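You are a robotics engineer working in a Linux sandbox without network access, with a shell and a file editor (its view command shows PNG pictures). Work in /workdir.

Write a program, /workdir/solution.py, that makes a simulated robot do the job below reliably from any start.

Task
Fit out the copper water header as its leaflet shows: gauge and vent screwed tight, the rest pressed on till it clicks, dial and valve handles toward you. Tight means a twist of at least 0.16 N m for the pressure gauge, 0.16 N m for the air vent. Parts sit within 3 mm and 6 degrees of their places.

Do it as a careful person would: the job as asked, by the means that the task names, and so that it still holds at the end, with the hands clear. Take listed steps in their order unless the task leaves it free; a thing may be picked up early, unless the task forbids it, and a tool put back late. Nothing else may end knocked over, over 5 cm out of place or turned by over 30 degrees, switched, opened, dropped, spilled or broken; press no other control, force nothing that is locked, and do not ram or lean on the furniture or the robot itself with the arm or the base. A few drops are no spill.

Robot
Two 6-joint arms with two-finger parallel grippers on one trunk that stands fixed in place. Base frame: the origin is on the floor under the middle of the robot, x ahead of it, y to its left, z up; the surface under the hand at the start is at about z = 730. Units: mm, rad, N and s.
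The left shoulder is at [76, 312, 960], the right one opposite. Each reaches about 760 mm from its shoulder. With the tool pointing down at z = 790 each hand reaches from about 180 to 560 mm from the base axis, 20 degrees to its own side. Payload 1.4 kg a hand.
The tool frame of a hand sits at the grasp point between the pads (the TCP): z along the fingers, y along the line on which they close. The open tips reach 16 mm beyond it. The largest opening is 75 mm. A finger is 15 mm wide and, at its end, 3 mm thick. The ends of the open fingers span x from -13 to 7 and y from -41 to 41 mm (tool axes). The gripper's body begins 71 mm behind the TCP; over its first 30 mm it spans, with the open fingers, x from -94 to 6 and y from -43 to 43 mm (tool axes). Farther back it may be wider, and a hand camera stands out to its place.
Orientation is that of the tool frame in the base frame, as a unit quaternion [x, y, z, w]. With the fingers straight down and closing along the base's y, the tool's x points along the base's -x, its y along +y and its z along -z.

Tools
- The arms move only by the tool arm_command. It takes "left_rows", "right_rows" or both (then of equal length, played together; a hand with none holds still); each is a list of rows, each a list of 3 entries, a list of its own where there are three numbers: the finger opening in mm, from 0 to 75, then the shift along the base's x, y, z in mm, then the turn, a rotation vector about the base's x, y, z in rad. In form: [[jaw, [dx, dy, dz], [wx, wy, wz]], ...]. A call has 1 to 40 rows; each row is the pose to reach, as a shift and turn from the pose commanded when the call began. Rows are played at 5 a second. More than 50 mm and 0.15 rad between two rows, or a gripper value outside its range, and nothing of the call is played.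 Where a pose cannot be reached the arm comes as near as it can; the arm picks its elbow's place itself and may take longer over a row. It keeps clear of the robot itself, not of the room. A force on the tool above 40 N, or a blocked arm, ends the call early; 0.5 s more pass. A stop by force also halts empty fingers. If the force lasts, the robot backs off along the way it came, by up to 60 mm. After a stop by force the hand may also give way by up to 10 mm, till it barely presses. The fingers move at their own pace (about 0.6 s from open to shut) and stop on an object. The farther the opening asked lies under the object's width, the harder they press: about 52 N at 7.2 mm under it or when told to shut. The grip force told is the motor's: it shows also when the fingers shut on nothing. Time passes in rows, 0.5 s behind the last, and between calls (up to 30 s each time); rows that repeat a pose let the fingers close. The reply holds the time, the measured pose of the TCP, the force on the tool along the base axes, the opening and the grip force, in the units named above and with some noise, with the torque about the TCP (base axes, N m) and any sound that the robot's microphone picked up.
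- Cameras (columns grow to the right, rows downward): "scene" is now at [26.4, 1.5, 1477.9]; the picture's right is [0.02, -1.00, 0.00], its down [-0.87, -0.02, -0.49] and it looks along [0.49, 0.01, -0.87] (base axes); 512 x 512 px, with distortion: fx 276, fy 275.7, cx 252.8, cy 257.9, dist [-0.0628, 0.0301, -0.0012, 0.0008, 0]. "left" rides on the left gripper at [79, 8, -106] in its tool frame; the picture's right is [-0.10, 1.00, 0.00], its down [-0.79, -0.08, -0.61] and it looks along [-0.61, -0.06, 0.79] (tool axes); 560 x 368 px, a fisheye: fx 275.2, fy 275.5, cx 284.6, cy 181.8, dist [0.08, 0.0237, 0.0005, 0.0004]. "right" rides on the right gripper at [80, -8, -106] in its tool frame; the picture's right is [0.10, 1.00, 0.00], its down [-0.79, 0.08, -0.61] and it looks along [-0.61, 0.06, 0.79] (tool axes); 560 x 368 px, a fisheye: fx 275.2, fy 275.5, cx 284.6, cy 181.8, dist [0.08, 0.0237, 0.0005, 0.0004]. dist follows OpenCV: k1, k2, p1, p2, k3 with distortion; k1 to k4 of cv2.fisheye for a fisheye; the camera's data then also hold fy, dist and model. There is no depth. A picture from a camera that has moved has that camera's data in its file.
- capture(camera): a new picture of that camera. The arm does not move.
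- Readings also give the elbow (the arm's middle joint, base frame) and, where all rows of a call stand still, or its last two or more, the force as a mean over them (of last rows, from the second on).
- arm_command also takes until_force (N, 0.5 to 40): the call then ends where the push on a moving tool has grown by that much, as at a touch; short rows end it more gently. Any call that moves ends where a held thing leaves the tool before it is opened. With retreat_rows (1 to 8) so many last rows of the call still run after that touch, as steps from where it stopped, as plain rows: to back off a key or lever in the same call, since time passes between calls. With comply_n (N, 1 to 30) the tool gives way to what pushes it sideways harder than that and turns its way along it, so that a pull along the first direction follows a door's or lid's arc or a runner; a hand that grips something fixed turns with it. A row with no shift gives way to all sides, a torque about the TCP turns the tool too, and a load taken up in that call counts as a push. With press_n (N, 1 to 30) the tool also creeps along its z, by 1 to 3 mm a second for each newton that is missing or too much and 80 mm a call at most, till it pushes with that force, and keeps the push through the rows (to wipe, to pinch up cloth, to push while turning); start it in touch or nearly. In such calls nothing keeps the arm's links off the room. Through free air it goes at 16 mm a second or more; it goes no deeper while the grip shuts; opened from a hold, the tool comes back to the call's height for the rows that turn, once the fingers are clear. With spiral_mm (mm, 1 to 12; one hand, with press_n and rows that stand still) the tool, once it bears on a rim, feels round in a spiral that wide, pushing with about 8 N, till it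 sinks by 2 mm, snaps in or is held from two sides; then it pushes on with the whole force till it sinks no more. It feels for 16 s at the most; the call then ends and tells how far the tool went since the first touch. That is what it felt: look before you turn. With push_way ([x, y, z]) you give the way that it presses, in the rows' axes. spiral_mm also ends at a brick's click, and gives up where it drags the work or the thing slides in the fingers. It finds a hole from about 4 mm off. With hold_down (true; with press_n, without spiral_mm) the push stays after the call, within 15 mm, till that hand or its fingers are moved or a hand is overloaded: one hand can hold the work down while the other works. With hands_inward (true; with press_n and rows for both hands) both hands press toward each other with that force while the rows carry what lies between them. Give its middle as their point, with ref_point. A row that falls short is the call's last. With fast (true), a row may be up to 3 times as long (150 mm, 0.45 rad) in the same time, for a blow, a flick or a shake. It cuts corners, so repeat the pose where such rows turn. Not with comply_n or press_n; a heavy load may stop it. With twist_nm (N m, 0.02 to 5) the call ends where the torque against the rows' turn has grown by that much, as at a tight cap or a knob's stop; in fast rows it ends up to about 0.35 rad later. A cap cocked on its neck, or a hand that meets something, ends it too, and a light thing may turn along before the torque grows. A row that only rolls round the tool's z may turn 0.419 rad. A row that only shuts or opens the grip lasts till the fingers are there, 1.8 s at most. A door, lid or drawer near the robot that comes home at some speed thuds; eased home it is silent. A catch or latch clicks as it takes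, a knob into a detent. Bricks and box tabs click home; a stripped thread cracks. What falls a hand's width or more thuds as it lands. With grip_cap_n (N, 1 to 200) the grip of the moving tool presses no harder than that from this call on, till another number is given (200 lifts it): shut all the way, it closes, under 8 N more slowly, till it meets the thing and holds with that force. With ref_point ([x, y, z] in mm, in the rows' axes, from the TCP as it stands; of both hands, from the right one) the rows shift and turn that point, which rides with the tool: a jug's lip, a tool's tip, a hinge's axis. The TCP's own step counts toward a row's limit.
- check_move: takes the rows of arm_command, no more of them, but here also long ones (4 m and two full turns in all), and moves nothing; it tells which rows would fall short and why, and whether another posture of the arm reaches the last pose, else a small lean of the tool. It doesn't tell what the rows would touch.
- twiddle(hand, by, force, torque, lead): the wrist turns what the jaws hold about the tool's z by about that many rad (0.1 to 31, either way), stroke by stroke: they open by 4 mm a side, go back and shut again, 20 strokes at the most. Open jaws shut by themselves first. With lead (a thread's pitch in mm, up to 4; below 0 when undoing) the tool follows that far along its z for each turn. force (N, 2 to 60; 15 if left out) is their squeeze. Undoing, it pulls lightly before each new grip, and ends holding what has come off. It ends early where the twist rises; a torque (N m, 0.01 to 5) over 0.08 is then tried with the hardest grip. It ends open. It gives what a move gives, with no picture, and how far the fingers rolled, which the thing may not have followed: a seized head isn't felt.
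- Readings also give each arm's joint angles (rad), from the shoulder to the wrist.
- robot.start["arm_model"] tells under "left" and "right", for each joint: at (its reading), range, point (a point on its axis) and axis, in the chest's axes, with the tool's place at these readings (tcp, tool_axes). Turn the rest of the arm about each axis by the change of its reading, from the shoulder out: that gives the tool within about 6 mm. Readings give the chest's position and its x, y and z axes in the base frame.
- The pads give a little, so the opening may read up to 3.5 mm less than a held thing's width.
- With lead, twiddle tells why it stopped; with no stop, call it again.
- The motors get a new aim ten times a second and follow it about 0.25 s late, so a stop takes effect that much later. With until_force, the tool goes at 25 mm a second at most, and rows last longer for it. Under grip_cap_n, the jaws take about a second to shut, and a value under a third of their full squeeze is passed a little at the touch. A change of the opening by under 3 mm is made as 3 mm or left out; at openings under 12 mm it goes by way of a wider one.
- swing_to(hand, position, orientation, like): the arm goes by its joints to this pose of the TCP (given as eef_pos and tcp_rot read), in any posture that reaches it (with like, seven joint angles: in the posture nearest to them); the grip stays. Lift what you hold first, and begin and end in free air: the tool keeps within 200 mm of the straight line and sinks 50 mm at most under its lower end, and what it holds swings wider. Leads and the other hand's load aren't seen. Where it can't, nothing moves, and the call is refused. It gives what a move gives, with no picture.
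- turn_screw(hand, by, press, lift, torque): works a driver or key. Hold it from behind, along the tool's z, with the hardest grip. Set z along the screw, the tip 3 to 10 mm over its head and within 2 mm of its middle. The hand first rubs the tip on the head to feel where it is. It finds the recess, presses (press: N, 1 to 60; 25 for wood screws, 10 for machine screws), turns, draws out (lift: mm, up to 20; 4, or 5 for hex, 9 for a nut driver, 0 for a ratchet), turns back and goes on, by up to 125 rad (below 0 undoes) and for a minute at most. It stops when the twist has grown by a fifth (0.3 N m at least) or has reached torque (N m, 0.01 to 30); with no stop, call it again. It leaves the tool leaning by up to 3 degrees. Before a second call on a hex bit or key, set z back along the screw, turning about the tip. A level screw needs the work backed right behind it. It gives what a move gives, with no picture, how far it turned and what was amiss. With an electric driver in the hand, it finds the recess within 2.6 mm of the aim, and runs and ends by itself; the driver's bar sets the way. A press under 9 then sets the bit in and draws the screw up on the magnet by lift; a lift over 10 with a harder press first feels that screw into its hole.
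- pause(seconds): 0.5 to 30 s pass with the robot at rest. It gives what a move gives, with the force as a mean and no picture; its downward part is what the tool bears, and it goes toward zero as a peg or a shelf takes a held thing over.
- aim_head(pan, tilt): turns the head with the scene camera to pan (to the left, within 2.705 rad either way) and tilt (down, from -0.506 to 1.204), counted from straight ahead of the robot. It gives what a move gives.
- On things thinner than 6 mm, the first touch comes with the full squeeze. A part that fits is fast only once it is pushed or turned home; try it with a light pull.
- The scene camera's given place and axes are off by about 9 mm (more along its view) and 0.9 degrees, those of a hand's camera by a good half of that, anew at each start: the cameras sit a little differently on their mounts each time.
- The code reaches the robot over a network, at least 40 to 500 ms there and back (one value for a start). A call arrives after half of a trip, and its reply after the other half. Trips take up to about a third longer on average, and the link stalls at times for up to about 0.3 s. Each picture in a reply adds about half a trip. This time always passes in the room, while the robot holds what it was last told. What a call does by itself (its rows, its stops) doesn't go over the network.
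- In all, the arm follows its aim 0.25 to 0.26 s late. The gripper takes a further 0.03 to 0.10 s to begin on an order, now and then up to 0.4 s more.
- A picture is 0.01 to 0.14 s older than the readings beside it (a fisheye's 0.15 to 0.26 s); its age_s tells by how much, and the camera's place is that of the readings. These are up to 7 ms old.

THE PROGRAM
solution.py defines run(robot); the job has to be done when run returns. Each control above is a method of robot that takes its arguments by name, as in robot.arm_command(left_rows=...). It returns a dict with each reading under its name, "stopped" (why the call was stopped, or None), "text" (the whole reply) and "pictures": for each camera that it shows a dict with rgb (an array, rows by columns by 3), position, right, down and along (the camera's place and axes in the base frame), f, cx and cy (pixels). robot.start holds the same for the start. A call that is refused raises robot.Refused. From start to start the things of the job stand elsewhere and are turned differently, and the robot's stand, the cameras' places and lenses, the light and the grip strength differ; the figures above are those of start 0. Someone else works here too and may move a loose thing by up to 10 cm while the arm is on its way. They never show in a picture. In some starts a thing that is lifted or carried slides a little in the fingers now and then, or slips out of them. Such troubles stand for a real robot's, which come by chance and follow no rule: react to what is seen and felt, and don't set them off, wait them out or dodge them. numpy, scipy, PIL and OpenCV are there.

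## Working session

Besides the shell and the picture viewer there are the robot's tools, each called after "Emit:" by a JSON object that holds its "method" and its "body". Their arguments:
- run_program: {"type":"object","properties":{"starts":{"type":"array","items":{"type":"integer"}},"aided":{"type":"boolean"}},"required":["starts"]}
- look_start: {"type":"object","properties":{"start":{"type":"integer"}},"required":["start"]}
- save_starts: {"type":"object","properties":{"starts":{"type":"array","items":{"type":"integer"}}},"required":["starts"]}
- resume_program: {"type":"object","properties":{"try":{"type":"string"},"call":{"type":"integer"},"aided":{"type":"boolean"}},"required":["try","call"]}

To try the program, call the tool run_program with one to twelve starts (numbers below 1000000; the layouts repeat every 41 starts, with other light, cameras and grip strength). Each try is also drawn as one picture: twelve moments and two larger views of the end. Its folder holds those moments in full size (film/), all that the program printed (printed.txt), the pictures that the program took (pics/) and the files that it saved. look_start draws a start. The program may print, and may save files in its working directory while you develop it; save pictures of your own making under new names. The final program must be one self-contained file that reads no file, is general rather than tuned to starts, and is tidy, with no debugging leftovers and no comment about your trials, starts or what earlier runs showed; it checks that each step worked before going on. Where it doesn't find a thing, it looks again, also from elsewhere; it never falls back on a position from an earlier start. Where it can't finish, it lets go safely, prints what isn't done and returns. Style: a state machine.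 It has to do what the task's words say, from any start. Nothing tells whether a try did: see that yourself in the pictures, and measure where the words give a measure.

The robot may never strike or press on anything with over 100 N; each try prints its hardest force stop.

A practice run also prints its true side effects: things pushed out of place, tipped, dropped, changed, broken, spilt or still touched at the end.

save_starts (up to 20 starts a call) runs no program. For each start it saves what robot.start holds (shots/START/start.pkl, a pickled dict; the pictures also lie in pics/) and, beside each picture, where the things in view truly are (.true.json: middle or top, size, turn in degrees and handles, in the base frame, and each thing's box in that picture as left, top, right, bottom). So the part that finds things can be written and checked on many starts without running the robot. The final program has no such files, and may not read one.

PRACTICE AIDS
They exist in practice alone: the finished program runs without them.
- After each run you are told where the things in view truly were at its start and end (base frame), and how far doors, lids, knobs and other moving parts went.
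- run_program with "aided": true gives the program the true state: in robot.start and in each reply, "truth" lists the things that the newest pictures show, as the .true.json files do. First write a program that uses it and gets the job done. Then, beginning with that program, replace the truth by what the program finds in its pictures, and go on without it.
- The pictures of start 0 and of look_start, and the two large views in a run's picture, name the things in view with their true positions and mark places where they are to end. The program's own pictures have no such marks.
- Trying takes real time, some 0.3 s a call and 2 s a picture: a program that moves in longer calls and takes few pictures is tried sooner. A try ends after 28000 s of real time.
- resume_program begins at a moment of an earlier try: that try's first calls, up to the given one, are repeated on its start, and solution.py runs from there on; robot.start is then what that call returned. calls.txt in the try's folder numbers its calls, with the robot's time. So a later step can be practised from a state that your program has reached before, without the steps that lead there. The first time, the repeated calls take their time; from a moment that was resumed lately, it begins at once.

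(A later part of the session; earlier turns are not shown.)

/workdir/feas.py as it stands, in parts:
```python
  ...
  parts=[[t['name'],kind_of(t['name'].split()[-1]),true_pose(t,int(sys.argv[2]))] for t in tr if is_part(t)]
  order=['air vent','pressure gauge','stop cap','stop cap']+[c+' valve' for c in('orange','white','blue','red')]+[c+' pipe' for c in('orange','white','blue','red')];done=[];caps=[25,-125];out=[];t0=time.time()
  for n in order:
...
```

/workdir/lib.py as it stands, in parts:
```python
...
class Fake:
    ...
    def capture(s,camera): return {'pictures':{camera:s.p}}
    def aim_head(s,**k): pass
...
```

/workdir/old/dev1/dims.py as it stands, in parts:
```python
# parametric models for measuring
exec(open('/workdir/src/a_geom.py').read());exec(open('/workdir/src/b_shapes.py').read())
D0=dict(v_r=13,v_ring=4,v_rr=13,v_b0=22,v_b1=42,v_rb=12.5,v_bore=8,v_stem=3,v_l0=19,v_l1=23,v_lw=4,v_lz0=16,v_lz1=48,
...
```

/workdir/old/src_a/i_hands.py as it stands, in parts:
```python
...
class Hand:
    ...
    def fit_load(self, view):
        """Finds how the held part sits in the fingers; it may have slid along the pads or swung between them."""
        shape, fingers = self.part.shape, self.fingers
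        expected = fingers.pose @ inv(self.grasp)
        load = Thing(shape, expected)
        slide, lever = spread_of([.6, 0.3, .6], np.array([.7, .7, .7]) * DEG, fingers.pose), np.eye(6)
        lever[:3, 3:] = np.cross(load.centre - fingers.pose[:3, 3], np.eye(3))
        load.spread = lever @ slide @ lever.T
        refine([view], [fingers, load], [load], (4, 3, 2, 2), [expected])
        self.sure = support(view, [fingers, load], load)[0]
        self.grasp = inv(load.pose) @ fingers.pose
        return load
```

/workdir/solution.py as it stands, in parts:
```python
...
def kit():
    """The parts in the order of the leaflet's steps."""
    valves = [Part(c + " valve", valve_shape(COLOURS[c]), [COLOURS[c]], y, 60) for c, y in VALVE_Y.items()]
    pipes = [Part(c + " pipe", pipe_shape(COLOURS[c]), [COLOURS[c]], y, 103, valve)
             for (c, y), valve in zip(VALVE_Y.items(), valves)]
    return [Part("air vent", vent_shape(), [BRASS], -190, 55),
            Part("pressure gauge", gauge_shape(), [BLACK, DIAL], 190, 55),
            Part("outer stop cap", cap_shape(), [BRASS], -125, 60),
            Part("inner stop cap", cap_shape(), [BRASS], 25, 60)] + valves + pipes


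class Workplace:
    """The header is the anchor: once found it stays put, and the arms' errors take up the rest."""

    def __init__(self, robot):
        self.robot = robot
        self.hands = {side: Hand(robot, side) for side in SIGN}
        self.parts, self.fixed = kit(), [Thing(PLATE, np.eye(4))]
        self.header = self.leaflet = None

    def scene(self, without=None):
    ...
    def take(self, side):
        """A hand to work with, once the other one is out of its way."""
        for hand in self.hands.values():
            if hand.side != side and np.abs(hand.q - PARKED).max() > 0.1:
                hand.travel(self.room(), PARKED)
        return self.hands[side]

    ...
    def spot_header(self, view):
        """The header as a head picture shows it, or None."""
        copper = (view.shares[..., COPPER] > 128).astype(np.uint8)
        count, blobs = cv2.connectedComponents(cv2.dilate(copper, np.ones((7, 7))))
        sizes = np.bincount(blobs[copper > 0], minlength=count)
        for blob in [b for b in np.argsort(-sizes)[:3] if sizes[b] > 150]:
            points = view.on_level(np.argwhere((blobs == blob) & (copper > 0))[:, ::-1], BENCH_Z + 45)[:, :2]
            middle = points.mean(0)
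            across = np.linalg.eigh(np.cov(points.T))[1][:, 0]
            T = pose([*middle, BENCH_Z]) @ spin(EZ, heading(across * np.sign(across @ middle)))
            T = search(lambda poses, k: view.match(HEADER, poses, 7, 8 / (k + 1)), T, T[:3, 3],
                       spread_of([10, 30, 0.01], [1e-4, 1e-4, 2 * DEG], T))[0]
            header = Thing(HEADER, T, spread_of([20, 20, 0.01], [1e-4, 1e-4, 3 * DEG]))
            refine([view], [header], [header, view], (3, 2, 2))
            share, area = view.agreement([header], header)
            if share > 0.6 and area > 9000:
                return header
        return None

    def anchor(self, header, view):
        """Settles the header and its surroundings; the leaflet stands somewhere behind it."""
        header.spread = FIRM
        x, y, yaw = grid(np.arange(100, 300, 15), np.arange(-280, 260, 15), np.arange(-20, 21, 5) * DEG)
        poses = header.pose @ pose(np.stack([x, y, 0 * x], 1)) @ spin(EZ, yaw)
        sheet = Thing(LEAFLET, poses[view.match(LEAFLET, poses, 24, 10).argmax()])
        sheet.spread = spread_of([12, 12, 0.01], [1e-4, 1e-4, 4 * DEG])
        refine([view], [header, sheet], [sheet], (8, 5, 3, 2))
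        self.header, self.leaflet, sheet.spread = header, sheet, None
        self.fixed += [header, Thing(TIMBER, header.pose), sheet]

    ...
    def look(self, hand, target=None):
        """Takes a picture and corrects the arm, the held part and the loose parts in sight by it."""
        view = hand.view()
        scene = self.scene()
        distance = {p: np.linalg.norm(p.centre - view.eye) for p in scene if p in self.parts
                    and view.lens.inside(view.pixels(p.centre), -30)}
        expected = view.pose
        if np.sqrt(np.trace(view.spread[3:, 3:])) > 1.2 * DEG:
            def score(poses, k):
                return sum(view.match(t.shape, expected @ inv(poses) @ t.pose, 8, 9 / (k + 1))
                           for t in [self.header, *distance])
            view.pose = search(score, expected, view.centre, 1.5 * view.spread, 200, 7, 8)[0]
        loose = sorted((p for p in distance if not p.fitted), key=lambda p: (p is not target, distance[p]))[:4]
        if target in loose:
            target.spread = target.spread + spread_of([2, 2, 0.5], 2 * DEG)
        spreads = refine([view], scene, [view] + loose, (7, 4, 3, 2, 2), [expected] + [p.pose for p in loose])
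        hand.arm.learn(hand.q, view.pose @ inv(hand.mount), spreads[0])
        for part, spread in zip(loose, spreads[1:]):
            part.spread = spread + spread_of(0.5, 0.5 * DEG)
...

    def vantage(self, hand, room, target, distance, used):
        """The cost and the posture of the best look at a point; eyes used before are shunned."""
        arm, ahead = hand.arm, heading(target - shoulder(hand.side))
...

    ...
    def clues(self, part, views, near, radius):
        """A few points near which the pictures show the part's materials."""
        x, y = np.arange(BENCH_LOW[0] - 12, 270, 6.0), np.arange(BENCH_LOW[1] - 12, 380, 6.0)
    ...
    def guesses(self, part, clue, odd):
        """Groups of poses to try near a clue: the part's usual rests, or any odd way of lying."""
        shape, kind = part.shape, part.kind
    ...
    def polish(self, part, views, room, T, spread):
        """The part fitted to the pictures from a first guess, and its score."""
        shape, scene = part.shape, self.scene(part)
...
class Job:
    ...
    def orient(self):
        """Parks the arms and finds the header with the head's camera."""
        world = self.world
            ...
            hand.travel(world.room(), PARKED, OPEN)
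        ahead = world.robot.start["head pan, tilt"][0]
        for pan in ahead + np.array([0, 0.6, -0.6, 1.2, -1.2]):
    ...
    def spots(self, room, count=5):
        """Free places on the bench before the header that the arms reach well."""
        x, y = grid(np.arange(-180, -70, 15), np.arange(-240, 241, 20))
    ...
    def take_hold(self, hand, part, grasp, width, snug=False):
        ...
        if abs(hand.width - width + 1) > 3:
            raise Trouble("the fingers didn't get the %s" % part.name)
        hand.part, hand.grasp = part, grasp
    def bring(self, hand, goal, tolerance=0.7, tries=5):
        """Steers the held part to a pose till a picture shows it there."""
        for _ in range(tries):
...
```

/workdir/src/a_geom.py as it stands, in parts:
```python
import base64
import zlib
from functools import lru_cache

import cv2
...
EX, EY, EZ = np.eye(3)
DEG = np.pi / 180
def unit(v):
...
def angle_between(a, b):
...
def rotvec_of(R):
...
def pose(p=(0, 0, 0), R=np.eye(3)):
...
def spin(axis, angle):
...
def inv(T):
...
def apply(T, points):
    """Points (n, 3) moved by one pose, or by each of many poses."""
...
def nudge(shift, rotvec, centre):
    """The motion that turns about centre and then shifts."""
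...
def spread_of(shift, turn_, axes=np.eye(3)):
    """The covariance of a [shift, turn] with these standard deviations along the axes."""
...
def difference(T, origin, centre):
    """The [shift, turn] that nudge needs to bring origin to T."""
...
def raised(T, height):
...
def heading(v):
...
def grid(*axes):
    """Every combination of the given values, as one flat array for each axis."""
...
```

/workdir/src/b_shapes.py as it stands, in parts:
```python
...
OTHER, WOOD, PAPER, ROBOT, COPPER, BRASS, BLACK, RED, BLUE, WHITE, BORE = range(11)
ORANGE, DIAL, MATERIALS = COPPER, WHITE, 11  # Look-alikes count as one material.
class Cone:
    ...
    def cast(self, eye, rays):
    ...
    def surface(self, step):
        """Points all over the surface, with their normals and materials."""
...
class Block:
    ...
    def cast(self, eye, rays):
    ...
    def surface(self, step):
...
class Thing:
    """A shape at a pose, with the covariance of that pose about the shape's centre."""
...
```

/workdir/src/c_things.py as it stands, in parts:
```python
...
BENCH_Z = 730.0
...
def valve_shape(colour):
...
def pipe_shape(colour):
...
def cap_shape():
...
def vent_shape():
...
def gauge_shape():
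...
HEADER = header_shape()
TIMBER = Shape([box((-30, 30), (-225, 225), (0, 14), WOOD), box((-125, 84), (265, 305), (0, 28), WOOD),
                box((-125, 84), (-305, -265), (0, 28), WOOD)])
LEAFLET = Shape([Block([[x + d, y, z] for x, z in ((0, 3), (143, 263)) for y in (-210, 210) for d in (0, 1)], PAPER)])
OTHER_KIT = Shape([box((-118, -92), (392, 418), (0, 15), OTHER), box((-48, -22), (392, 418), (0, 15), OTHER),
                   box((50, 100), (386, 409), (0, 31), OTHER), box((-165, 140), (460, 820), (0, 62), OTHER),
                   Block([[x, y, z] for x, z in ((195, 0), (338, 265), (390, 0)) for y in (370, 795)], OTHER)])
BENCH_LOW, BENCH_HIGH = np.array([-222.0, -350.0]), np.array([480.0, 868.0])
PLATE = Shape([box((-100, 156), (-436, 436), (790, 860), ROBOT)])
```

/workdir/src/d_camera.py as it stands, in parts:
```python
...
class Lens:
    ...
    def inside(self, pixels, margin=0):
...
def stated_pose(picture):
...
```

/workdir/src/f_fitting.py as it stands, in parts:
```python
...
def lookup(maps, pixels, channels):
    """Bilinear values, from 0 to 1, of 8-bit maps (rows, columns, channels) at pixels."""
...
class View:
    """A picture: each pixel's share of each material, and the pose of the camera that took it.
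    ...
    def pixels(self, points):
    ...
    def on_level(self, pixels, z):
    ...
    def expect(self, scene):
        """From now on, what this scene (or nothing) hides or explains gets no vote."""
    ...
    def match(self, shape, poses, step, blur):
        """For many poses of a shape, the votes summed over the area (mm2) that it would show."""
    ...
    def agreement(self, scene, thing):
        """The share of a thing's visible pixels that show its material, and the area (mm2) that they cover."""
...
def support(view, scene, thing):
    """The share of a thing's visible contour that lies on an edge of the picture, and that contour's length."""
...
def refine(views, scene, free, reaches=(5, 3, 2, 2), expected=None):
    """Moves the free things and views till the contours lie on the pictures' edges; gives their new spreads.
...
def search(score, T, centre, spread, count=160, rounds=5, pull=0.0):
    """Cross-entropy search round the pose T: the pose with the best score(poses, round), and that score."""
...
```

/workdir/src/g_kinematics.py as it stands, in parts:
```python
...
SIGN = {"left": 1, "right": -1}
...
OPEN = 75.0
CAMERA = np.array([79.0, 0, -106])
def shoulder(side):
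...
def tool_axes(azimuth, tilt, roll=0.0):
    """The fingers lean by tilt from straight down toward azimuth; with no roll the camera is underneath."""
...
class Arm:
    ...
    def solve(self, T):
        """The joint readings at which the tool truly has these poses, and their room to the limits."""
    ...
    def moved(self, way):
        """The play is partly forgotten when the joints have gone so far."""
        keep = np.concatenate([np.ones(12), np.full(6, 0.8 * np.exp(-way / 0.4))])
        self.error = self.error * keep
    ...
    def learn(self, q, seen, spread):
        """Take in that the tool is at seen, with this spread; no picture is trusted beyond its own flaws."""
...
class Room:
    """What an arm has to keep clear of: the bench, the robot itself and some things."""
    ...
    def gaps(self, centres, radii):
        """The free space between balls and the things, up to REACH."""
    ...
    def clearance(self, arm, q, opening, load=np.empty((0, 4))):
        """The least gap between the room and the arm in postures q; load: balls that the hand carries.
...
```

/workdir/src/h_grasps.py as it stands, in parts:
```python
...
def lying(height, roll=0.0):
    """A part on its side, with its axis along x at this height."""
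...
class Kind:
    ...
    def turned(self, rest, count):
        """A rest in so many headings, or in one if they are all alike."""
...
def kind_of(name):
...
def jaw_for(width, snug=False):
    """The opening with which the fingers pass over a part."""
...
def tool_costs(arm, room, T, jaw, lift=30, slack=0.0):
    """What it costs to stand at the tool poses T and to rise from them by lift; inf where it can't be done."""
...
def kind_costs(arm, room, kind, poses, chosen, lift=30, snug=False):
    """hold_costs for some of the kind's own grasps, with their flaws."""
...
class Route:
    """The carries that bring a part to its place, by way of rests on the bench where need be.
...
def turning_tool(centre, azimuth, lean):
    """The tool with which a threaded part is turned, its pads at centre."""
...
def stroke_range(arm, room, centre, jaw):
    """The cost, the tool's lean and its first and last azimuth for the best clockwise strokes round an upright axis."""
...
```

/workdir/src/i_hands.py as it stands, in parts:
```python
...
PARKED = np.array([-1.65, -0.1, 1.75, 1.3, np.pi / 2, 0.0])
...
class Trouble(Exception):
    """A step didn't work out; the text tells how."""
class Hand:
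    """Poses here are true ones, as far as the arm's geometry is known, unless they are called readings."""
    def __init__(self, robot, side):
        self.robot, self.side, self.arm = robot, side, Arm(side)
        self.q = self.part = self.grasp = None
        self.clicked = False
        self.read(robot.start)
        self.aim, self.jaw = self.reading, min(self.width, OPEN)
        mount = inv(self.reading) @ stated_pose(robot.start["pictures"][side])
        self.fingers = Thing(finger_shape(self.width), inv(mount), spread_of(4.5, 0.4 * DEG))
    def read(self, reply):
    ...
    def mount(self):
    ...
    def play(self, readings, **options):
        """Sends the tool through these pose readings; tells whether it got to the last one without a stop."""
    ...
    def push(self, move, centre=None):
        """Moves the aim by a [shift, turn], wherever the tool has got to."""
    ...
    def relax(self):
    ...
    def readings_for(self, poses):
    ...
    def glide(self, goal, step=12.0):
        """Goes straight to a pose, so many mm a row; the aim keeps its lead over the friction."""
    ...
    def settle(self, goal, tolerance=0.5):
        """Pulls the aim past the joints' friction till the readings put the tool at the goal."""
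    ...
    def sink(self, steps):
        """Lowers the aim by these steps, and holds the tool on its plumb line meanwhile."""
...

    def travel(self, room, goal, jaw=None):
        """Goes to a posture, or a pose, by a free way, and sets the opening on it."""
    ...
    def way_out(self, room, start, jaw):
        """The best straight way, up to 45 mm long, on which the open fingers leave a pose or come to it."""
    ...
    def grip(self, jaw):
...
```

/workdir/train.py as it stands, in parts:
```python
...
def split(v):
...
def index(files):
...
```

View /workdir/start0/pics/000_scene.png

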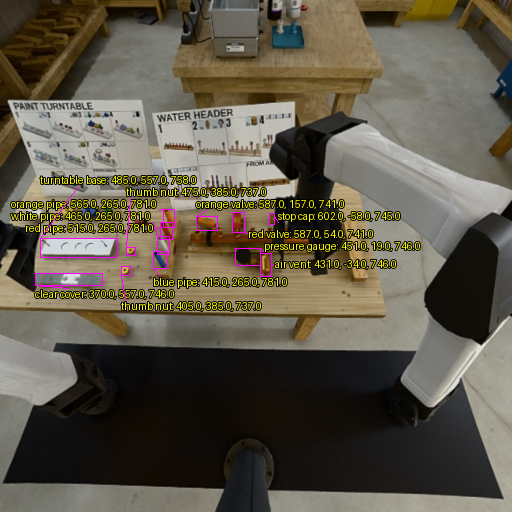

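```bash
cd /workdir && cat > src/j_workplace.py <<'EOF'
# --------------------------------------------------------------------------
# The workplace: what is known of it, and the looks that keep this up to date.
# --------------------------------------------------------------------------

VALVES = {"orange": (ORANGE, -75), "white": (WHITE, -25), "blue": (BLUE, 75), "red": (RED, 125)}
RACK_HOLES = pose([[x, 285, 6] for x in (-95, -45, 5, 55)])
FIRM = spread_of(0.01, 1e-4)


class Part(Thing):
    """A part of the kit: the materials that give it away, its step on the leaflet and its place on the header.

    It has no pose while it isn't known where it is.  It is seated once it sits on its place, fitted once it is fast."""

    def __init__(self, name, shape, keys, step, y, z, base=None):
        super().__init__(shape, None)
        self.name, self.kind, self.keys, self.step, self.base = name, kind_of(name.split()[-1]), keys, step, base
        self.place, self.last = pose([0, y, z]) @ spin(EZ, np.pi), None
        self.seated = self.fitted = self.clicked = False
        self.turned, self.efforts, self.searches = 0.0, 0, 0
        self.shunned = []

    def lay(self, T, spread):
        """Takes this pose; if it is near one of the part's rests, the part is taken to lie just so on the bench."""
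        if self.kind.name == "pipe" and T[2, 2] < -0.5:
            T = T @ pose(2 * self.kind.middle) @ spin(EX, np.pi)
        middle = apply(T, self.kind.middle)
        for rest in self.kind.rests:
            up = rest[2, :3]
            if self.kind.round:
                up = np.append(unit(T[2, :2]) * np.hypot(*up[:2]), up[2])
            rise = BENCH_Z + apply(rest, self.kind.middle)[2] - middle[2]
            if angle_between(up, T[2, :3]) < 5 * DEG and abs(rise) < 2.5:
                T = nudge(rise * EZ, np.cross(T[:3, :3] @ up, EZ), middle) @ T
                spread = np.linalg.inv(np.linalg.inv(spread) + np.diag(np.array([0, 0, 2, 60, 60, 0]) ** 2))
        self.pose, self.spread = T, spread

    def lose(self):
        self.last = self.last if self.pose is None else self.centre
        self.pose, self.seated, self.fitted, self.clicked, self.turned = None, False, False, False, 0.0

    def motion(self, start, end):
        """The motion from one of its poses to another; a round part's spin about its axis is left out."""
        if not self.kind.round:
            return end @ inv(start)
        middle = apply(start, self.kind.middle)
        swing = unit(np.cross(start[:3, 2], end[:3, 2])) * angle_between(start[:3, 2], end[:3, 2])
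        return nudge(apply(end, self.kind.middle) - middle, swing, middle)

    def miss(self, T, goal):
        """The [shift of its lower end, turn] that brings the part from T to a goal."""
        return difference(self.motion(T, goal) @ T, T, T[:3, 3])


def kit():
    """The parts in the order of the leaflet's steps."""
    valves = [Part(c + " valve", valve_shape(key), [key], 3, y, 60) for c, (key, y) in VALVES.items()]
    pipes = [Part(c + " pipe", pipe_shape(key), [key], 4, y, 102, valve)
             for (c, (key, y)), valve in zip(VALVES.items(), valves)]
    return [Part("pressure gauge", gauge_shape(), [BLACK, DIAL], 1, 190, 55),
            Part("air vent", vent_shape(), [BRASS], 1, -190, 55),
            Part("outer stop cap", cap_shape(), [BRASS], 2, -125, 60),
            Part("inner stop cap", cap_shape(), [BRASS], 2, 25, 60)] + valves + pipes


class Workplace:
    """The header is the anchor: once found it stays put, and the arms' errors take up the rest."""

    def __init__(self, robot):
        self.robot = robot
        self.hands = {side: Hand(robot, side) for side in SIGN}
        self.parts, self.fixed = kit(), [Thing(PLATE, np.eye(4))]
        self.header = self.leaflet = None

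    def place(self, part):
        return self.header.pose @ part.place

    def scene(self, without=None):
        held = [hand.part for hand in self.hands.values()]
        return self.fixed + [p for p in self.parts if p.pose is not None and p is not without and p not in held]

    def room(self, without=None, more=()):
        if self.header is None:
            return Room(self.fixed)
        return Room([*self.scene(without)[1:], Thing(OTHER_KIT, self.header.pose), *more], self.header.pose)

    def take(self, side):
        """A hand to work with, once the other one is out of its way."""
        for hand in self.hands.values():
            if hand.side != side and np.abs(hand.q - PARKED).max() > 0.1:
                hand.travel(self.room(), PARKED)
        return self.hands[side]

    def spots(self, room, count=5):
        """Free places on the bench before the header that the arms reach well."""
        x, y = grid(np.arange(-165, -70, 15), np.arange(-260, 241, 20))
        points = apply(self.header.pose, np.stack([x, y, 0 * x + 15], 1))
        free = room.gaps(points, 45.0)
        strain = np.stack([np.abs(np.linalg.norm((points - shoulder(s))[:, :2], axis=1) - 400) for s in SIGN], 1)
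        costs, spots = np.where(free > 0, strain.min(1) + 0.4 * strain.max(1) - 4 * free, np.inf), []
        while len(spots) < count and np.isfinite(costs.min()):
            spots.append(points[costs.argmin()] - 15 * EZ)
            costs[np.linalg.norm(points - points[costs.argmin()], axis=1) < 75] = np.inf
        return np.reshape(spots, (-1, 3))

    # ---- the fixed things

    def head_view(self, pan, tilt=0.95):
        self.robot.aim_head(pan=float(pan), tilt=tilt)
        picture = self.robot.capture(camera="scene")["pictures"]["scene"]
        return View(picture, stated_pose(picture), spread_of(6, 0.6 * DEG))

    def spot_header(self, view):
        """The header as a head picture shows it, or None."""
        copper = (view.shares[..., COPPER] > 128).astype(np.uint8)
        count, blobs = cv2.connectedComponents(cv2.dilate(copper, np.ones((7, 7))))
        sizes = np.bincount(blobs[copper > 0], minlength=count)
        for blob in [b for b in np.argsort(-sizes)[:3] if sizes[b] > 150]:
            points = view.on_level(np.argwhere((blobs == blob) & (copper > 0))[:, ::-1], BENCH_Z + 45)[:, :2]
            middle = points.mean(0)
            across = np.linalg.eigh(np.cov(points.T))[1][:, 0]
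            T = pose([*middle, BENCH_Z]) @ spin(EZ, heading(across * np.sign(across @ middle)))
            T = search(lambda poses, k: view.match(HEADER, poses, 7, 8 / (k + 1)), T, T[:3, 3],
                       spread_of([10, 30, 0.01], [1e-4, 1e-4, 2 * DEG], T))[0]
            header = Thing(HEADER, T, spread_of([20, 20, 0.01], [1e-4, 1e-4, 3 * DEG]))
            refine([view], [header], [header, view], (3, 2, 2))
            share, area = view.agreement([header], header)
            if share > 0.6 and area > 9000:
                return header
        return None

    def anchor(self, header, view):
        """Settles the header and its surroundings; the leaflet stands somewhere behind it."""
        header.spread = FIRM
        x, y, yaw = grid(np.arange(100, 300, 15), np.arange(-280, 260, 15), np.arange(-20, 21, 5) * DEG)
        poses = header.pose @ pose(np.stack([x, y, 0 * x], 1)) @ spin(EZ, yaw)
        self.header, self.leaflet = header, Thing(LEAFLET, poses[view.match(LEAFLET, poses, 24, 10).argmax()])
        self.fixed += [header, Thing(TIMBER, header.pose), self.leaflet]
        self.fit_leaflet([view], (8, 5, 3, 2))

    def fit_leaflet(self, views, reaches):
        self.leaflet.spread = spread_of([12, 12, 0.01], [1e-4, 1e-4, 4 * DEG])
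        refine(views, self.scene(), [self.leaflet], reaches)
        self.leaflet.spread = None

    # ---- looks with a hand's camera

    def look(self, hand, target=None, strained=False):
        """Takes a picture and corrects the arm, the held part and the loose parts in sight by it.

        A strained arm bends, so nothing is learnt about it then."""
        view, scene = hand.view(), self.scene()
        view.spread = view.spread + strained * spread_of(3, 0.8 * DEG)
        sighted = [p for p in scene if p in self.parts and view.lens.inside(view.pixels(p.centre), -30)]
        sighted.sort(key=lambda p: (p is not target, np.linalg.norm(p.centre - view.eye)))
        loose = [p for p in sighted if not p.fitted][:4]
        expected = [thing.pose for thing in [view] + loose]

        def score(poses, k):
            return sum(view.match(t.shape, expected[0] @ inv(poses) @ t.pose, 8, 9 / (k + 1))
                       for t in [self.header, *sighted])

        for wide in (np.trace(view.spread[3:, 3:]) > (1.2 * DEG) ** 2, True):
            for thing, T in zip([view] + loose, expected):
                thing.pose = T
            if wide:
                view.expect([])
                view.pose = search(score, view.pose, view.centre, 1.5 * view.spread + spread_of(2, DEG), 200, 7, 8)[0]
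            spreads = refine([view], scene, [view] + loose, (7, 4, 3, 2, 2), expected)
            sure, length = np.array([support(view, scene, t) for t in [self.header] + sighted[:1]]).T
            view.sure = sure @ length / (length.sum() + 1)
            if wide or view.sure > 0.55:
                break
        if not strained:
            hand.arm.learn(hand.q, view.pose @ inv(hand.mount), spreads[0])
        for part, spread in zip(loose, spreads[1:]):
            part.spread = spread + spread_of(0.5, 0.5 * DEG)
        if hand.part:
            self.fit_load(hand, view, scene)
        if view.sure > 0.4 or target:
            self.confirm([p for p in sighted if not p.seated], view, target)
        return view

    def fit_load(self, hand, view, scene):
        """Finds how the held part sits in the fingers; it may have slid along the pads or swung between them."""
        part, tool, view.riders = hand.part, view.pose @ inv(hand.mount), view.riders[:1]
        lever = np.eye(6)
        lever[:3, 3:] = np.cross(apply(tool @ inv(hand.taken), part.shape.centre) - tool[:3, 3], np.eye(3))

        def fit(start, expected, slide, swing):
            own = spread_of(0.01, [1e-4, 1e-4, 3 * DEG], expected)
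            load = Thing(part.shape, start, lever @ spread_of([slide, 0.4, slide], [DEG, swing, DEG], tool) @ lever.T + own)
            refine([view], scene + [load], [load], (4, 3, 2, 2), [expected])
            return support(view, scene + [load], load)[0], load.pose

        sure, T = fit(tool @ inv(hand.grasp), tool @ inv(hand.taken), 0.8, 1.5 * DEG)
        if sure < 0.7:
            view.expect(scene)
            wide = spread_of([5, 0.5, 5], [2 * DEG, 12 * DEG, 2 * DEG], tool) + spread_of(0.01, [1e-4, 1e-4, 8 * DEG], T)
            slid = search(lambda poses, k: view.match(part.shape, poses, 3.5, 4 / (k + 1)), T, tool[:3, 3], wide, pull=3)[0]
            surer, slid = fit(slid, slid, 3, 6 * DEG)
            if surer > sure + 0.1:
                sure, T, hand.taken = surer, slid, inv(slid) @ tool
        part.pose, hand.grasp, hand.sure = T, inv(T) @ tool, sure

    def confirm(self, parts, view, target):
        """Parts that the picture doesn't show where they were are looked for nearby."""
        scene, gone = self.scene(), []
        for part in parts:
            share, area = view.agreement(scene, part)
            if part is target:
                gone += [part] * bool(share < 0.6 or support(view, scene, part)[0] < 0.5)
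            elif area > 400 and share < 0.25 and np.linalg.norm(part.centre - view.eye) < 400:
                gone.append(part)
        for part in gone:
            part.lose()
        for part in gone:
            self.find(part, [view], part.last, 130)

    def vantage(self, hand, room, target, distance, used):
        """The cost and the posture of the best look at a point; eyes used before are shunned."""
        arm, ahead = hand.arm, heading(target - shoulder(hand.side))
        azimuth, tilt, roll, aim, far = grid(ahead + np.arange(-3, 4) * 0.35, np.arange(-30, 41, 10) * DEG,
                                             [-1.2, -0.6, 0, 0.6, 1.2], np.array([16, 28]) * DEG, [0.85, 1, 1.25])
        T = tool_axes(azimuth, tilt, roll)
        ray = (T[:, :3, :3] @ np.stack([-np.sin(aim), 0 * aim, np.cos(aim)], 1)[..., None])[..., 0]
        eye = target - ray * (far * distance)[:, None]
        T[:, :3, 3] = eye - T[:, :3, :3] @ hand.mount[:3, 3]
        q, ok = arm.solve(T)
        cost = 2 * angle_between(ray, -EZ) ** 2 + 3 * np.abs(far - 1) + 0.5 * np.abs(roll) + 0.02 / np.abs(ok)
        cost += 0.3 * np.abs(azimuth - ahead) + 0.3 * np.abs(q - hand.q).max(1)
        cost += sum(3 * np.exp(-(angle_between(eye - target, e - target) / 0.4) ** 2) for e in used)
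        k = np.flatnonzero((ok > 0.05) & (T[:, 2, 3] > BENCH_Z + 100))
        k = k[np.argsort(cost[k])[:300]]
        k = k[room.clearance(arm, q[k], OPEN) > 22] if len(k) else k
        for i in k[:30]:
            if cast(self.fixed, eye[i], ray[i:i + 1])[0][0] > far[i] * distance - 30:
                return cost[i], q[i]
        return np.inf, None

    def look_at(self, target, used=(), sides=tuple(SIGN), distance=290.0):
        """The views, one or none, of a point by whichever hand can look at it best."""
        room = self.room()
        options = {side: self.vantage(self.hands[side], room, target, distance, used) for side in sides}
        side = min(sides, key=lambda s: options[s][0])
        if options[side][1] is None:
            return []
        hand = self.take(side)
        hand.travel(room, options[side][1], OPEN)
        return [self.look(hand)]

    def sweep(self, used=()):
        """Views of the whole bench round the header."""
        views = []
        for side, sign in SIGN.items():
            for x, y in ((0, 60), (-140, 90), (-140, 270), (90, 270), (110, 90)):
                views += self.look_at(apply(self.header.pose, [x, sign * y, 15]), used, (side,) if x == 0 else tuple(SIGN))
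        return views

    # ---- finding loose parts

    def clues(self, part, views, near, radius):
        """A few points near which the pictures show the part's materials."""
        x, y = np.arange(BENCH_LOW[0] - 12, 270, 6.0), np.arange(BENCH_LOW[1] - 12, 380, 6.0)
        found = []
        for height in (15, 45):
            points = apply(self.header.pose, np.stack(grid(x, y, [height]), 1))
            total, weight = np.zeros(len(points)), 1.0
            for view in views:
                local = apply(inv(view.pose), points)
                votes = [view.votes(local, key, 7) for key in part.keys]
                _, seen, far = votes[0]
                closeness = np.minimum(300 / far, 1.5) * seen
                total, weight = total + closeness * sum(np.maximum(v[0] + 0.3, 0) for v in votes), weight + closeness
            total = total / weight * (near is None or np.linalg.norm((points - near)[:, :2], axis=1) < radius)
            peaks = total == cv2.dilate(total.reshape(len(x), len(y)), np.ones((7, 7))).ravel()
            found += [(total[i] * (1 if height < 20 else 0.8), points[i]) for i in np.flatnonzero(peaks & (total > 0.05))]
        clues = []
        for _, point in sorted(found, key=lambda f: -f[0]):
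            if all(np.linalg.norm((point - c)[:2]) > 30 for c in clues):
                clues.append(point)
        rack = [apply(self.header.pose, [-20, 285, 45])] if part.kind.name == "pipe" else []
        return rack + clues[:5]

    def guesses(self, part, clue, odd):
        """Groups of poses to try near a clue: the part's usual rests, or any odd way of lying."""
        shape, kind = part.shape, part.kind
        if odd:
            groups = np.split(pose(R=Rotation.random(480, 1).as_matrix()), 4)
        else:
            groups = [half for rest in kind.rests for half in np.array_split(kind.turned(rest, 20), 2) if len(half)]
        shifts = pose(np.stack(grid(*[np.arange(-2, 3) * (11 if odd else 9)] * 2, [0]), 1) + [*clue[:2], BENCH_Z])
        for i, T in enumerate(groups):
            lowest = apply(T, shape.surface(5)[0])[..., 2].min(1)
            T = pose(-apply(T, shape.centre) * [1, 1, 0] + np.outer((14 * (i == 3) - lowest) * odd, EZ)) @ T
            yield (shifts[:, None] @ T).reshape(-1, 4, 4)
        if kind.name == "pipe" and not odd:
            yield self.header.pose @ RACK_HOLES

    def polish(self, part, views, room, T, spread):
        """The part fitted to the pictures from a first guess, and its score."""
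        shape, scene = part.shape, self.scene(part)
        points = shape.surface(7)[0]

        def score(poses, k):
            p = apply(poses, points)
            gap = np.minimum(room.gaps(p, 0.0), p[..., 2] - BENCH_Z).min(1)
            gap = gap * (np.linalg.norm(poses[:, None, :3, 3] - (self.header.pose @ RACK_HOLES)[:, :3, 3], axis=2).min(1) > 6)
            votes = sum(v.match(shape, poses, 5 if k < 3 else 3.5, 4 / (k + 1)) for v in views)
            return votes / len(views) - 25 * np.maximum(np.abs(gap - 0.5) - 2, 0)

        thing = Thing(shape, search(score, T, apply(T, shape.centre), spread, 70, 5, 2)[0], spread)
        thing.spread = refine(views, scene + [thing], [thing], (3, 2, 2))[0] + spread_of(1, 1.5 * DEG)
        return score(thing.pose[None], 6)[0], thing

    def find(self, part, views, near=None, radius=170.0):
        """Looks for a lost part in some pictures, anywhere or near a point, and tells whether it is there."""
        scene, room, options = self.scene(), self.room(), []
        flat, loose = spread_of([4, 4, 0.4], np.array([1, 1, 8]) * DEG), spread_of(4, 12 * DEG)
        for view in views:
            view.expect(scene)
        for clue in self.clues(part, views, near, radius):
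            seeing = [v for v in views if v.votes(apply(inv(v.pose), clue[None]), 0, 7)[1][0]
                      and v.lens.inside(v.pixels(clue), 15) and lookup(v.shares, v.pixels(clue), ROBOT) < 0.5]
            seeing = sorted(seeing, key=lambda v: np.linalg.norm(v.eye - clue))[:3]

            def best_of(groups, count):
                scores = [sum(v.match(part.shape, poses, 8, 4) for v in seeing) for poses in groups]
                ranked = sorted(zip(scores, groups), key=lambda pair: -pair[0].max())
                return [poses[s.argmax()] for s, poses in ranked[:count] if s.max() > 0]

            def quality(thing):
                edges = np.array([support(v, scene + [thing], thing) for v in seeing])
                faces = np.array([v.agreement(scene + [thing], thing) for v in seeing])
                return min(edges.prod(1).sum() / (edges[:, 1].sum() + 10), faces.prod(1).sum() / (faces[:, 1].sum() + 50))

            starts = best_of(list(self.guesses(part, clue, False)), 4) if seeing else []
            if not starts:
                continue
            value, thing = max((self.polish(part, seeing, room, T, flat) for T in starts), key=lambda fit: fit[0])
            starts = [thing.pose]
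            if quality(thing) < 0.8:
                starts += best_of(list(self.guesses(part, clue, True)), 3)
            fits = [self.polish(part, seeing, room, T, loose) for T in starts]
            value, thing = max(fits + [(1.04 * value, thing)], key=lambda fit: fit[0])
            options.append((quality(thing), thing))
            if options[-1][0] > 0.75:
                break
        for view in views:
            view.expect(None)
        part.quality, thing = max(options, key=lambda option: option[0], default=(0, None))
        if part.quality > 0.5:
            part.lay(thing.pose, thing.spread)
        return part.pose is not None
EOF
cat > src/k_job.py <<'EOF'
# --------------------------------------------------------------------------
# The job: a state machine.  Each state's method does one step, checks it and names the next state.
# --------------------------------------------------------------------------

State = Enum("State", "ORIENT SURVEY CHOOSE SEEK PICK CARRY PUT_DOWN SET_ON PRESS SCREW INSPECT RECOVER FINISH DONE")

MOST_EFFORTS, MOST_SEARCHES, MOST_TROUBLES = 14, 3, 40
PRESS_LIMIT = 34.0
THREAD_TURNS, THREAD_PITCH = 4.0, 1.5
TIGHT = 0.4  # N m over the free thread's torque: well above the 0.16 asked for, as the reading holds some friction.
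PECKS = np.array([[0, 0], [1.5, 0], [-1.5, 0], [0, 1.5], [0, -1.5], [3, 0], [-3, 0]])


class Job:
    def __init__(self, robot):
        self.world = Workplace(robot)
        self.hand = self.part = self.route = self.goal = self.plan = None
        self.width, self.plain = 0.0, False
        self.troubles = self.inspections = 0

    def open_parts(self):
        """The parts that are still to be fitted and haven't been given up."""
        def hopeful(p):
            return p.fitted or p.efforts < MOST_EFFORTS and (p.pose is not None or p.searches < MOST_SEARCHES)

        return [p for p in self.world.parts if not p.fitted and hopeful(p) and (p.base is None or hopeful(p.base))]

    # ---- seeing what there is

    def orient(self):
        """Parks the arms and finds the header with the head's camera."""
        world = self.world
        for hand in sorted(world.hands.values(), key=lambda h: h.q[0]):
            hand.travel(world.room(), PARKED, OPEN)
        ahead = world.robot.start["head pan, tilt"][0]
        for tilt, pan in zip(*grid([0.95, 0.75], ahead + np.array([0, 0.6, -0.6, 1.2, -1.2]))):
            view = world.head_view(pan, float(tilt))
            header = world.spot_header(view)
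            if header and abs(heading(header.centre) - pan) > 0.2:
                view = world.head_view(heading(header.centre))
                header = world.spot_header(view)
            if header:
                world.anchor(header, view)
                return State.SURVEY
        print("The header was not found.")
        return State.FINISH

    def survey(self):
        """Looks the bench over and finds the parts, those that are easiest to tell first."""
        world = self.world
        views = world.sweep()
        world.fit_leaflet(views, (20, 12, 7, 4, 2))
        for part in sorted(world.parts, key=lambda p: ["valve", "gauge", "vent", "cap", "pipe"].index(p.kind.name)):
            if part.pose is None:
                world.find(part, views)
        return State.CHOOSE

    def seek(self):
        """Looks for a lost part: from two sides where it was last, then all over the bench."""
        world, part, views = self.world, self.part, []
        part.searches += 1
        for _ in range(2 if part.last is not None else 0):
            views += world.look_at(np.append(part.last[:2], BENCH_Z + 15), [v.eye for v in views])
        if not (views and world.find(part, views, part.last)):
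            views += world.sweep([v.eye for v in views] + [world.header.centre + 300 * EZ] * (part.searches > 1))
            for lost in world.parts:
                if lost.pose is None:
                    world.find(lost, views)
        if part.pose is not None:
            part.searches, part.efforts = 0, part.efforts + 1
        return State.CHOOSE

    # ---- planning

    def picks(self, part, room, snug=False):
        """For each arm, the cost and the tool's pose of each grasp of a part where it lies."""
        kind, costs, tools = part.kind, {}, {}
        lift = 45 if kind.name == "pipe" else 30
        for side, hand in self.world.hands.items():
            cost, tool = (a[0] for a in kind_costs(hand.arm, room, kind, part.pose[None], slice(None), lift, snug))
            for shunned_side, T in part.shunned:
                apart = np.linalg.norm(tool[:, :3, 3] - T[:3, 3], axis=1) + 40 * np.linalg.norm(rotvec_of(inv(T) @ tool), axis=1)
                cost = cost + (shunned_side == side) * 5 * np.exp(-(apart / 14) ** 2)
            costs[side], tools[side] = cost, tool
        return costs, tools

    def plan_for(self, part, errand=False, limit=np.inf):
        """Tells whether there is a way to bring a part on, and if so makes it the plan."""
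        world = self.world
        room, arms = world.room(part), {side: hand.arm for side, hand in world.hands.items()}
        route = Route(arms, room, part.kind, world.place(part), world.spots(room)[:0 if part.seated else None], errand)
        for snug in (False, True):
            costs, tools = self.picks(part, room, snug)
            cost, side, k = route.first(costs)
            if cost < limit:
                self.part, self.route, self.plan = part, route, (side, tools[side][k], jaw_for(part.kind.widths[k], snug))
                self.width, self.plain = part.kind.widths[k], part.kind.plain[k]
                return True
        return False

    def endangered(self, other, part):
        """Whether another part would be hard to get at once this one stands on the header."""
        world = self.world
        if np.linalg.norm((other.centre - world.place(part)[:3, 3])[:2]) > 220 or other.kind.name == "pipe":
            return False
        later = min(c.min() for c in self.picks(other, world.room(other, [Thing(part.shape, world.place(part))]))[0].values())
        return later > 3.5 and later > 1 + min(c.min() for c in self.picks(other, world.room(other))[0].values())

    def choose(self):
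        """Takes up the leaflet's next step; parts that are in its way, or that it would shut in, are moved first."""
        parts = self.open_parts()
        if not parts:
            return State.INSPECT
        for self.part in parts:
            if self.part.pose is None:
                return State.SEEK
        due = sorted((p for p in parts if p.step == parts[0].step), key=lambda p: not p.seated)
        self.part = due[0]
        if due[0].seated and due[0].kind.threaded:
            return State.SCREW
        for limit, part in [(limit, part) for limit in (14, np.inf) for part in due]:
            if self.plan_for(part, limit=limit):
                for other in parts:
                    if other is not part and not part.seated and self.endangered(other, part) and self.plan_for(other, True):
                        break
                return State.PICK
        ends = np.array([due[0].centre, self.world.place(due[0])[:3, 3]])
        near = {p: np.linalg.norm((ends - p.centre)[:, :2], axis=1).min() for p in parts if p is not due[0] and not p.seated}
        for other in sorted(near, key=near.get):
            if near[other] < 130 and other.kind.name != "pipe" and self.plan_for(other, True):
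                return State.PICK
        due[0].efforts += 4
        due[0].lose()
        return State.CHOOSE

    # ---- handling

    def come_round(self, goal, jaw):
        """Brings the open fingers round the part, guided by their camera; gives the tool's pose there."""
        world, hand, part = self.world, self.hand, self.part
        way = hand.way_out(world.room(), goal, jaw)[0]
        hand.travel(world.room(), pose(way) @ goal, jaw)
        part.spread = part.spread + spread_of([2, 2, 0.7], 2 * DEG)
        for share, tolerance in ((0.35, 2), (0, 0.7)):
            before = part.pose
            world.look(hand, part)
            if part.pose is None or (np.abs(part.miss(before, part.pose)) > np.repeat([12, 20 * DEG], 3)).any():
                raise Trouble("the %s isn't where it was" % part.name)
            goal = part.motion(before, part.pose) @ goal
            if not np.isfinite(tool_costs(hand.arm, world.room(part), goal[None], jaw, 10, 2.5)[0]):
                raise Trouble("the fingers have no room round the %s" % part.name)
            hand.glide(pose(share * way) @ goal)
            hand.settle(pose(share * way) @ goal, tolerance)
        return goal

    def let_go(self, jaw):
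        """Opens the fingers, draws them off the part and looks at how it stands."""
        world, hand, part = self.world, self.hand, self.part
        hand.grip(jaw)
        hand.part, part.spread = None, spread_of([1.5, 1.5, 1], 3 * DEG)
        hand.glide(pose(hand.way_out(world.room(), hand.tool, jaw)[0]) @ hand.tool)
        return world.look(hand, part)

    def bring(self, goal, tolerance):
        """Steers the held part to a pose till a picture shows it there."""
        hand, part = self.hand, self.part
        for _ in range(6):
            held = hand.tool @ inv(hand.grasp)
            tool = part.motion(held, goal) @ hand.tool
            hand.glide(tool, 8)
            hand.settle(tool)
            self.world.look(hand)
            miss = part.miss(part.pose, goal)
            if np.linalg.norm(miss[:2]) < tolerance and abs(miss[2]) < 1.5 and np.linalg.norm(miss[3:]) < 1.5 * DEG:
                return
        if np.linalg.norm(miss[:3]) > 3 or np.linalg.norm(miss[3:]) > 3 * DEG:
            raise Trouble("the %s couldn't be steered to its goal" % part.name)

    def pick(self):
        """Takes hold of the part as planned, and lifts it unless it is only to be pressed."""
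        side, goal, jaw = self.plan
        hand = self.hand = self.world.take(side)
        part = self.part
        part.efforts += 1
        part.shunned.append((side, goal))
        goal = self.come_round(goal, jaw)
        hand.grip(0)
        if not -4.5 < hand.width - self.width < 2.5:
            raise Trouble("the fingers didn't get the %s" % part.name)
        hand.part, hand.grasp = part, inv(part.pose) @ goal
        hand.taken = hand.grasp
        if part.seated:
            return State.PRESS
        hand.glide(raised(hand.tool, 45 if part.kind.name == "pipe" else 30), 8)
        self.world.look(hand)
        part.shunned.pop()
        return State.CARRY

    def carry(self):
        """Carries the part over its place, or over a rest on the bench from which it can be taken anew."""
        world, hand, part = self.world, self.hand, self.part
        self.goal, final = self.route.goal(hand.side, hand.grasp, jaw_for(self.width), self.plain and hand.sure > 0.4)
        if self.goal is None:
            raise Trouble("there is nowhere to bring the %s" % part.name)
        grasp = hand.grasp
        hand.travel(world.room(), raised(self.goal, part.kind.entry + 22 if final else 28) @ grasp)
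        world.look(hand)
        if np.linalg.norm(rotvec_of(inv(grasp) @ hand.grasp)) > 8 * DEG:
            return State.CARRY
        return State.SET_ON if final else State.PUT_DOWN

    def put_down(self):
        """Sets the part down on the bench."""
        world, hand, part = self.world, self.hand, self.part
        self.bring(raised(self.goal, 4), 3)
        hand.sink([2 - part.miss(part.pose, raised(self.goal, 2))[2] / 1, 1.5])
        part.lay(hand.tool @ inv(hand.grasp), spread_of(2, 3 * DEG))
        self.let_go(jaw_for(self.width))
        return State.CHOOSE

    def set_on(self):
        """Lowers the part onto its stub or into its socket; where it meets the rim, it tries a little to the side."""
        world, hand, part = self.world, self.hand, self.part
        entry, threaded = part.kind.entry, part.kind.threaded
        away = spin(EZ, heading(self.goal[:3, 3] - apply(hand.tool, CAMERA)))
        for peck in PECKS:
            self.bring(pose(apply(away, [*peck, entry + 4])) @ self.goal, 0.6 if threaded else 0.9)
            hand.sink([4, 3, 3] if threaded else [4, 4, 4])
            if threaded:
                hand.dither(2.0)
            world.look(hand, strained=True)
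            if -part.miss(part.pose, self.goal)[2] < entry - (2.2 if threaded else 3.5):
                break
            hand.relax()
            hand.glide(raised(hand.tool, 6), 4)
            world.look(hand)
        else:
            raise Trouble("the %s didn't go in" % part.name)
        part.seated = True
        if not threaded:
            return State.PRESS
        hand.relax()
        self.let_go(jaw_for(self.width))
        miss = part.miss(part.pose, raised(world.place(part), THREAD_TURNS * THREAD_PITCH))
        # The thread takes where the part is set in, and ends whole turns later: the dial has to be right now.
        part.seated = np.linalg.norm(miss[:3]) < 3 and np.linalg.norm(miss[3:]) < 4 * DEG
        return State.CHOOSE

    def press(self):
        """Presses the part on till it clicks, and turns its handle to the front."""
        world, hand, part = self.world, self.hand, self.part
        place, hand.clicked = world.place(part), part.clicked
        for _ in range(16):
            if hand.clicked or hand.force[2] > PRESS_LIMIT:
                break
            hand.sink([4 if hand.force[2] < PRESS_LIMIT - 10 else 2])
        part.clicked = hand.clicked
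        hand.relax()
        for _ in range(6):
            world.look(hand, strained=True)
            twist = part.miss(part.pose, place)[5]
            if abs(twist) < 2 * DEG:
                break
            hand.push(np.array([0, 0, 0, 0, 0, np.clip(twist, -0.2, 0.2)]), place[:3, 3])
        hand.relax()
        self.let_go(jaw_for(self.width))
        self.judge(part, part.clicked)
        return State.CHOOSE

    def judge(self, part, fast):
        """Counts a part as fitted if it is fast and is seen at its place."""
        miss = part.miss(part.pose, self.world.place(part))
        part.fitted = fast and np.linalg.norm(miss[:3]) < 3 and np.linalg.norm(miss[3:]) < 4 * DEG
        if part.fitted:
            part.pose = self.world.place(part) @ spin(EZ, heading((inv(self.world.place(part)) @ part.pose)[:3, 0]))
        elif np.linalg.norm(miss[:2]) > 6:
            part.lose()

    def screw(self):
        """Turns a threaded part down from above, stroke by stroke, till it is tight."""
        world, part = self.world, self.part
        part.efforts += 1
        jaw, height = (70, 57) if part.kind.name == "gauge" else (46, 52)
        top = apply(world.place(part), [0, 0, height + THREAD_TURNS * THREAD_PITCH])
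        ranges = {side: stroke_range(hand.arm, world.room(part), top - 6 * EZ, jaw) for side, hand in world.hands.items()}
        side = min(ranges, key=ranges.get)
        cost, lean, first, last = ranges[side]
        if not np.isfinite(cost):
            raise Trouble("no arm can turn the %s" % part.name)
        hand = self.hand = world.take(side)
        free, tight = [], False

        def tools(azimuths):
            drop = min(part.turned / (2 * np.pi), THREAD_TURNS) * THREAD_PITCH
            return turning_tool(top - drop * EZ, azimuths, lean)

        def start():
            """The gauge can only be taken by its faces or across its rim."""
            return first if part.kind.round else first - (first + DEG - heading(part.pose[:3, 0])) % (np.pi / 2) + DEG

        at = start()
        self.come_round(tools(at), jaw)
        while not tight:
            if part.turned > (THREAD_TURNS + 2) * 2 * np.pi:
                raise Trouble("the %s doesn't get tight" % part.name)
            hand.grip(0)
            if hand.width < 15:
                raise Trouble("the fingers didn't get the %s" % part.name)
            loaded, careful = 0.0, False
            while at > last + DEG and not tight:
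                easy = (THREAD_TURNS - 0.14) * 2 * np.pi - part.turned
                careful = careful or easy < 3 * DEG
                step = min(at - last, 2.5 * DEG if careful else easy)
                before = hand.tool
                whole = hand.turn(tools(np.linspace(at, at - step, 2 + int(step / 0.12))[1:]), None if careful else 0.5)
                step = step if whole else -rotvec_of(hand.tool @ inv(before))[2]
                at, part.turned = at - step, part.turned + step
                part.pose = nudge([0, 0, -step * THREAD_PITCH / (2 * np.pi)], -step * EZ, top) @ part.pose
                if whole and not careful:
                    free.append(hand.moment[2])
                torque = hand.moment[2] - (np.median(free) if free else 0.1)
                loaded = (loaded + step) * (torque > TIGHT / 2)
                tight, careful = careful and (torque > TIGHT or loaded > 20 * DEG), careful or not whole
            hand.relax()
            if not tight:
                hand.grip(jaw)
                back, at = at, start()
                hand.turn(tools(np.linspace(back, at, 2 + int((at - back) / 0.12))[1:]))
                hand.settle(tools(at), 1)
                part.spread = spread_of(0.3, [0.3 * DEG, 0.3 * DEG, 4 * DEG])
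                world.look(hand, part)
        self.let_go(jaw)
        self.judge(part, True)
        return State.CHOOSE

    # ---- the end, and what goes wrong

    def inspect(self):
        """Looks the header over; a part that doesn't sit right is taken up again."""
        world, views = self.world, []
        self.inspections += 1
        for y in (110, -110):
            views += world.look_at(apply(world.header.pose, [0, y, 80]), [world.header.centre + 400 * EZ])
        for part in world.parts:
            if part.fitted and views:
                part.spread = spread_of(1, [DEG, DEG, 4 * DEG])
                refine(views, world.scene(), [part], (4, 3, 2))
                share, area = np.array([view.agreement(world.scene(), part) for view in views]).T
                self.judge(part, share @ area >= 0.4 * area.sum())
        return State.CHOOSE if self.open_parts() and self.inspections < 3 else State.FINISH

    def recover(self):
        """After a trouble: takes the strain off, lets go of what can be left, and draws the hand clear."""
        world, hand = self.world, self.hand
        if hand is None:
            return State.CHOOSE if world.header else State.ORIENT
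        part = hand.part
        if part and hand.width < 6:
            part.pose, hand.part = hand.tool @ inv(hand.grasp), None
            part.lose()
        hand.relax()
        if hand.part and not part.seated:
            part.efforts, self.plain = part.efforts + 1, False
            hand.glide(raised(hand.tool, 20), 6)
            world.look(hand)
            return State.CARRY
        hand.grip(max(hand.jaw, jaw_for(max(hand.width, self.width))))
        hand.part = None
        if world.room().clearance(hand.arm, hand.q, hand.jaw) < 12:
            hand.glide(pose(hand.way_out(world.room(), hand.tool, hand.jaw)[0]) @ hand.tool, 8)
        return State.CHOOSE

    def finish(self):
        """Lets go, parks the arms and tells what isn't done."""
        world = self.world
        for hand in world.hands.values():
            try:
                if hand.part and not hand.part.seated:
                    hand.glide(raised(hand.tool, -hand.drop(world.room())), 8)
                hand.grip(OPEN if hand.part else hand.jaw)
                hand.part = None
                hand.travel(world.room(), PARKED)
            except (Trouble, world.robot.Refused) as trouble:
                print("The %s arm is not parked: %s." % (hand.side, trouble))
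        left = [part.name for part in world.parts if not part.fitted]
        print("Not done: %s." % ", ".join(left) if left else "The header is fitted out.")
        return State.DONE

    def step(self, state):
        try:
            return getattr(self, state.name.lower())()
        except (Trouble, self.world.robot.Refused) as trouble:
            print("%s: %s." % (state.name, trouble))
            self.troubles += 1
            return State.RECOVER if self.troubles < MOST_TROUBLES else State.FINISH


def run(robot):
    job, state = Job(robot), State.ORIENT
    while state is not State.DONE:
        state = job.step(state)
EOF
./py - <<'EOF'
import re
p='/workdir/src/i_hands.py';s=open(p).read()
s=s.replace("""        self.q = self.part = self.grasp = None
        self.clicked = False
""","""        self.q = self.part = self.grasp = self.taken = None
        self.clicked, self.sure = False, 0.0
""")
s=s.replace('''    def travel(self, room, goal, jaw=None):''','''    def dither(self, radius):
        """Rubs the tool round in a widening spiral and comes back to its middle."""
        share = np.sqrt(np.arange(1, 25) / 24)
        shifts = radius * share[:, None] * (turn(np.outer(6 * np.pi * share, EZ)) @ EX)
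        if not self.play(np.array([*(pose(shifts) @ self.aim), self.aim])):
            raise Trouble("the %s hand was stopped" % self.side)

    def turn(self, poses, torque=None):
        """Runs through the poses of a stroke; tells whether it ended before the torque had grown by so much."""
        whole = self.play(self.readings_for(poses)[[*range(len(poses)), -1]], **({"twist_nm": torque} if torque else {}))
        if not (whole or torque):
            raise Trouble("the %s hand was stopped" % self.side)
        return whole

    def drop(self, room):
        """How far the tool can sink with its load."""
        depths = np.arange(2, 300, 2)
        q, ok = self.arm.solve(pose(np.outer(-depths, EZ)) @ self.tool)
        return 2 * np.cumprod((ok > 0) & (room.clearance(self.arm, q, self.width, self.load) > 1)).sum()

    def travel(self, room, goal, jaw=None):''')
open(p,'w').write(s)
p='/workdir/src/a_geom.py';s=open(p).read()
s=s.replace("import zlib\nfrom functools","import zlib\nfrom enum import Enum\nfrom functools");open(p,'w').write(s)
p='/workdir/src/g_kinematics.py';s=open(p).read()
s=s.replace("np.full(6, 0.8 * np.exp(-way / 0.4))","np.full(6, max(1 - 20 * way, 0.8) * np.exp(-way / 0.4))");open(p,'w').write(s)
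p='/workdir/src/k_job.py';s=open(p).read()
s=s.replace("hand.sink([2 - part.miss(part.pose, raised(self.goal, 2))[2] / 1, 1.5])","hand.sink([-part.miss(part.pose, self.goal)[2], 1.5])");open(p,'w').write(s)
EOF
grep -n "turn(" src/i_hands.py; cat py; cat runs/033_start30/calls.txt | head -5; ls runs/033_start30
```

```text
84:        readings[:, :3, :3] = turn(np.clip(lead[3:], -0.02, 0.02)) @ readings[:, :3, :3]
108:        shifts = radius * share[:, None] * (turn(np.outer(6 * np.pi * share, EZ)) @ EX)
112:    def turn(self, poses, torque=None):
#!/bin/bash
export OMP_NUM_THREADS=1 OPENBLAS_NUM_THREADS=1 PYTHONPATH=/workdir:$PYTHONPATH
exec python "$@"
1 8.5 s arm_command
2 13.6 s arm_command
3 14.8 s aim_head
4 14.9 s capture
5 22.9 s arm_command
calls.txt
film
film.png
pics
printed.txt
rec.pkl
solution.py
```

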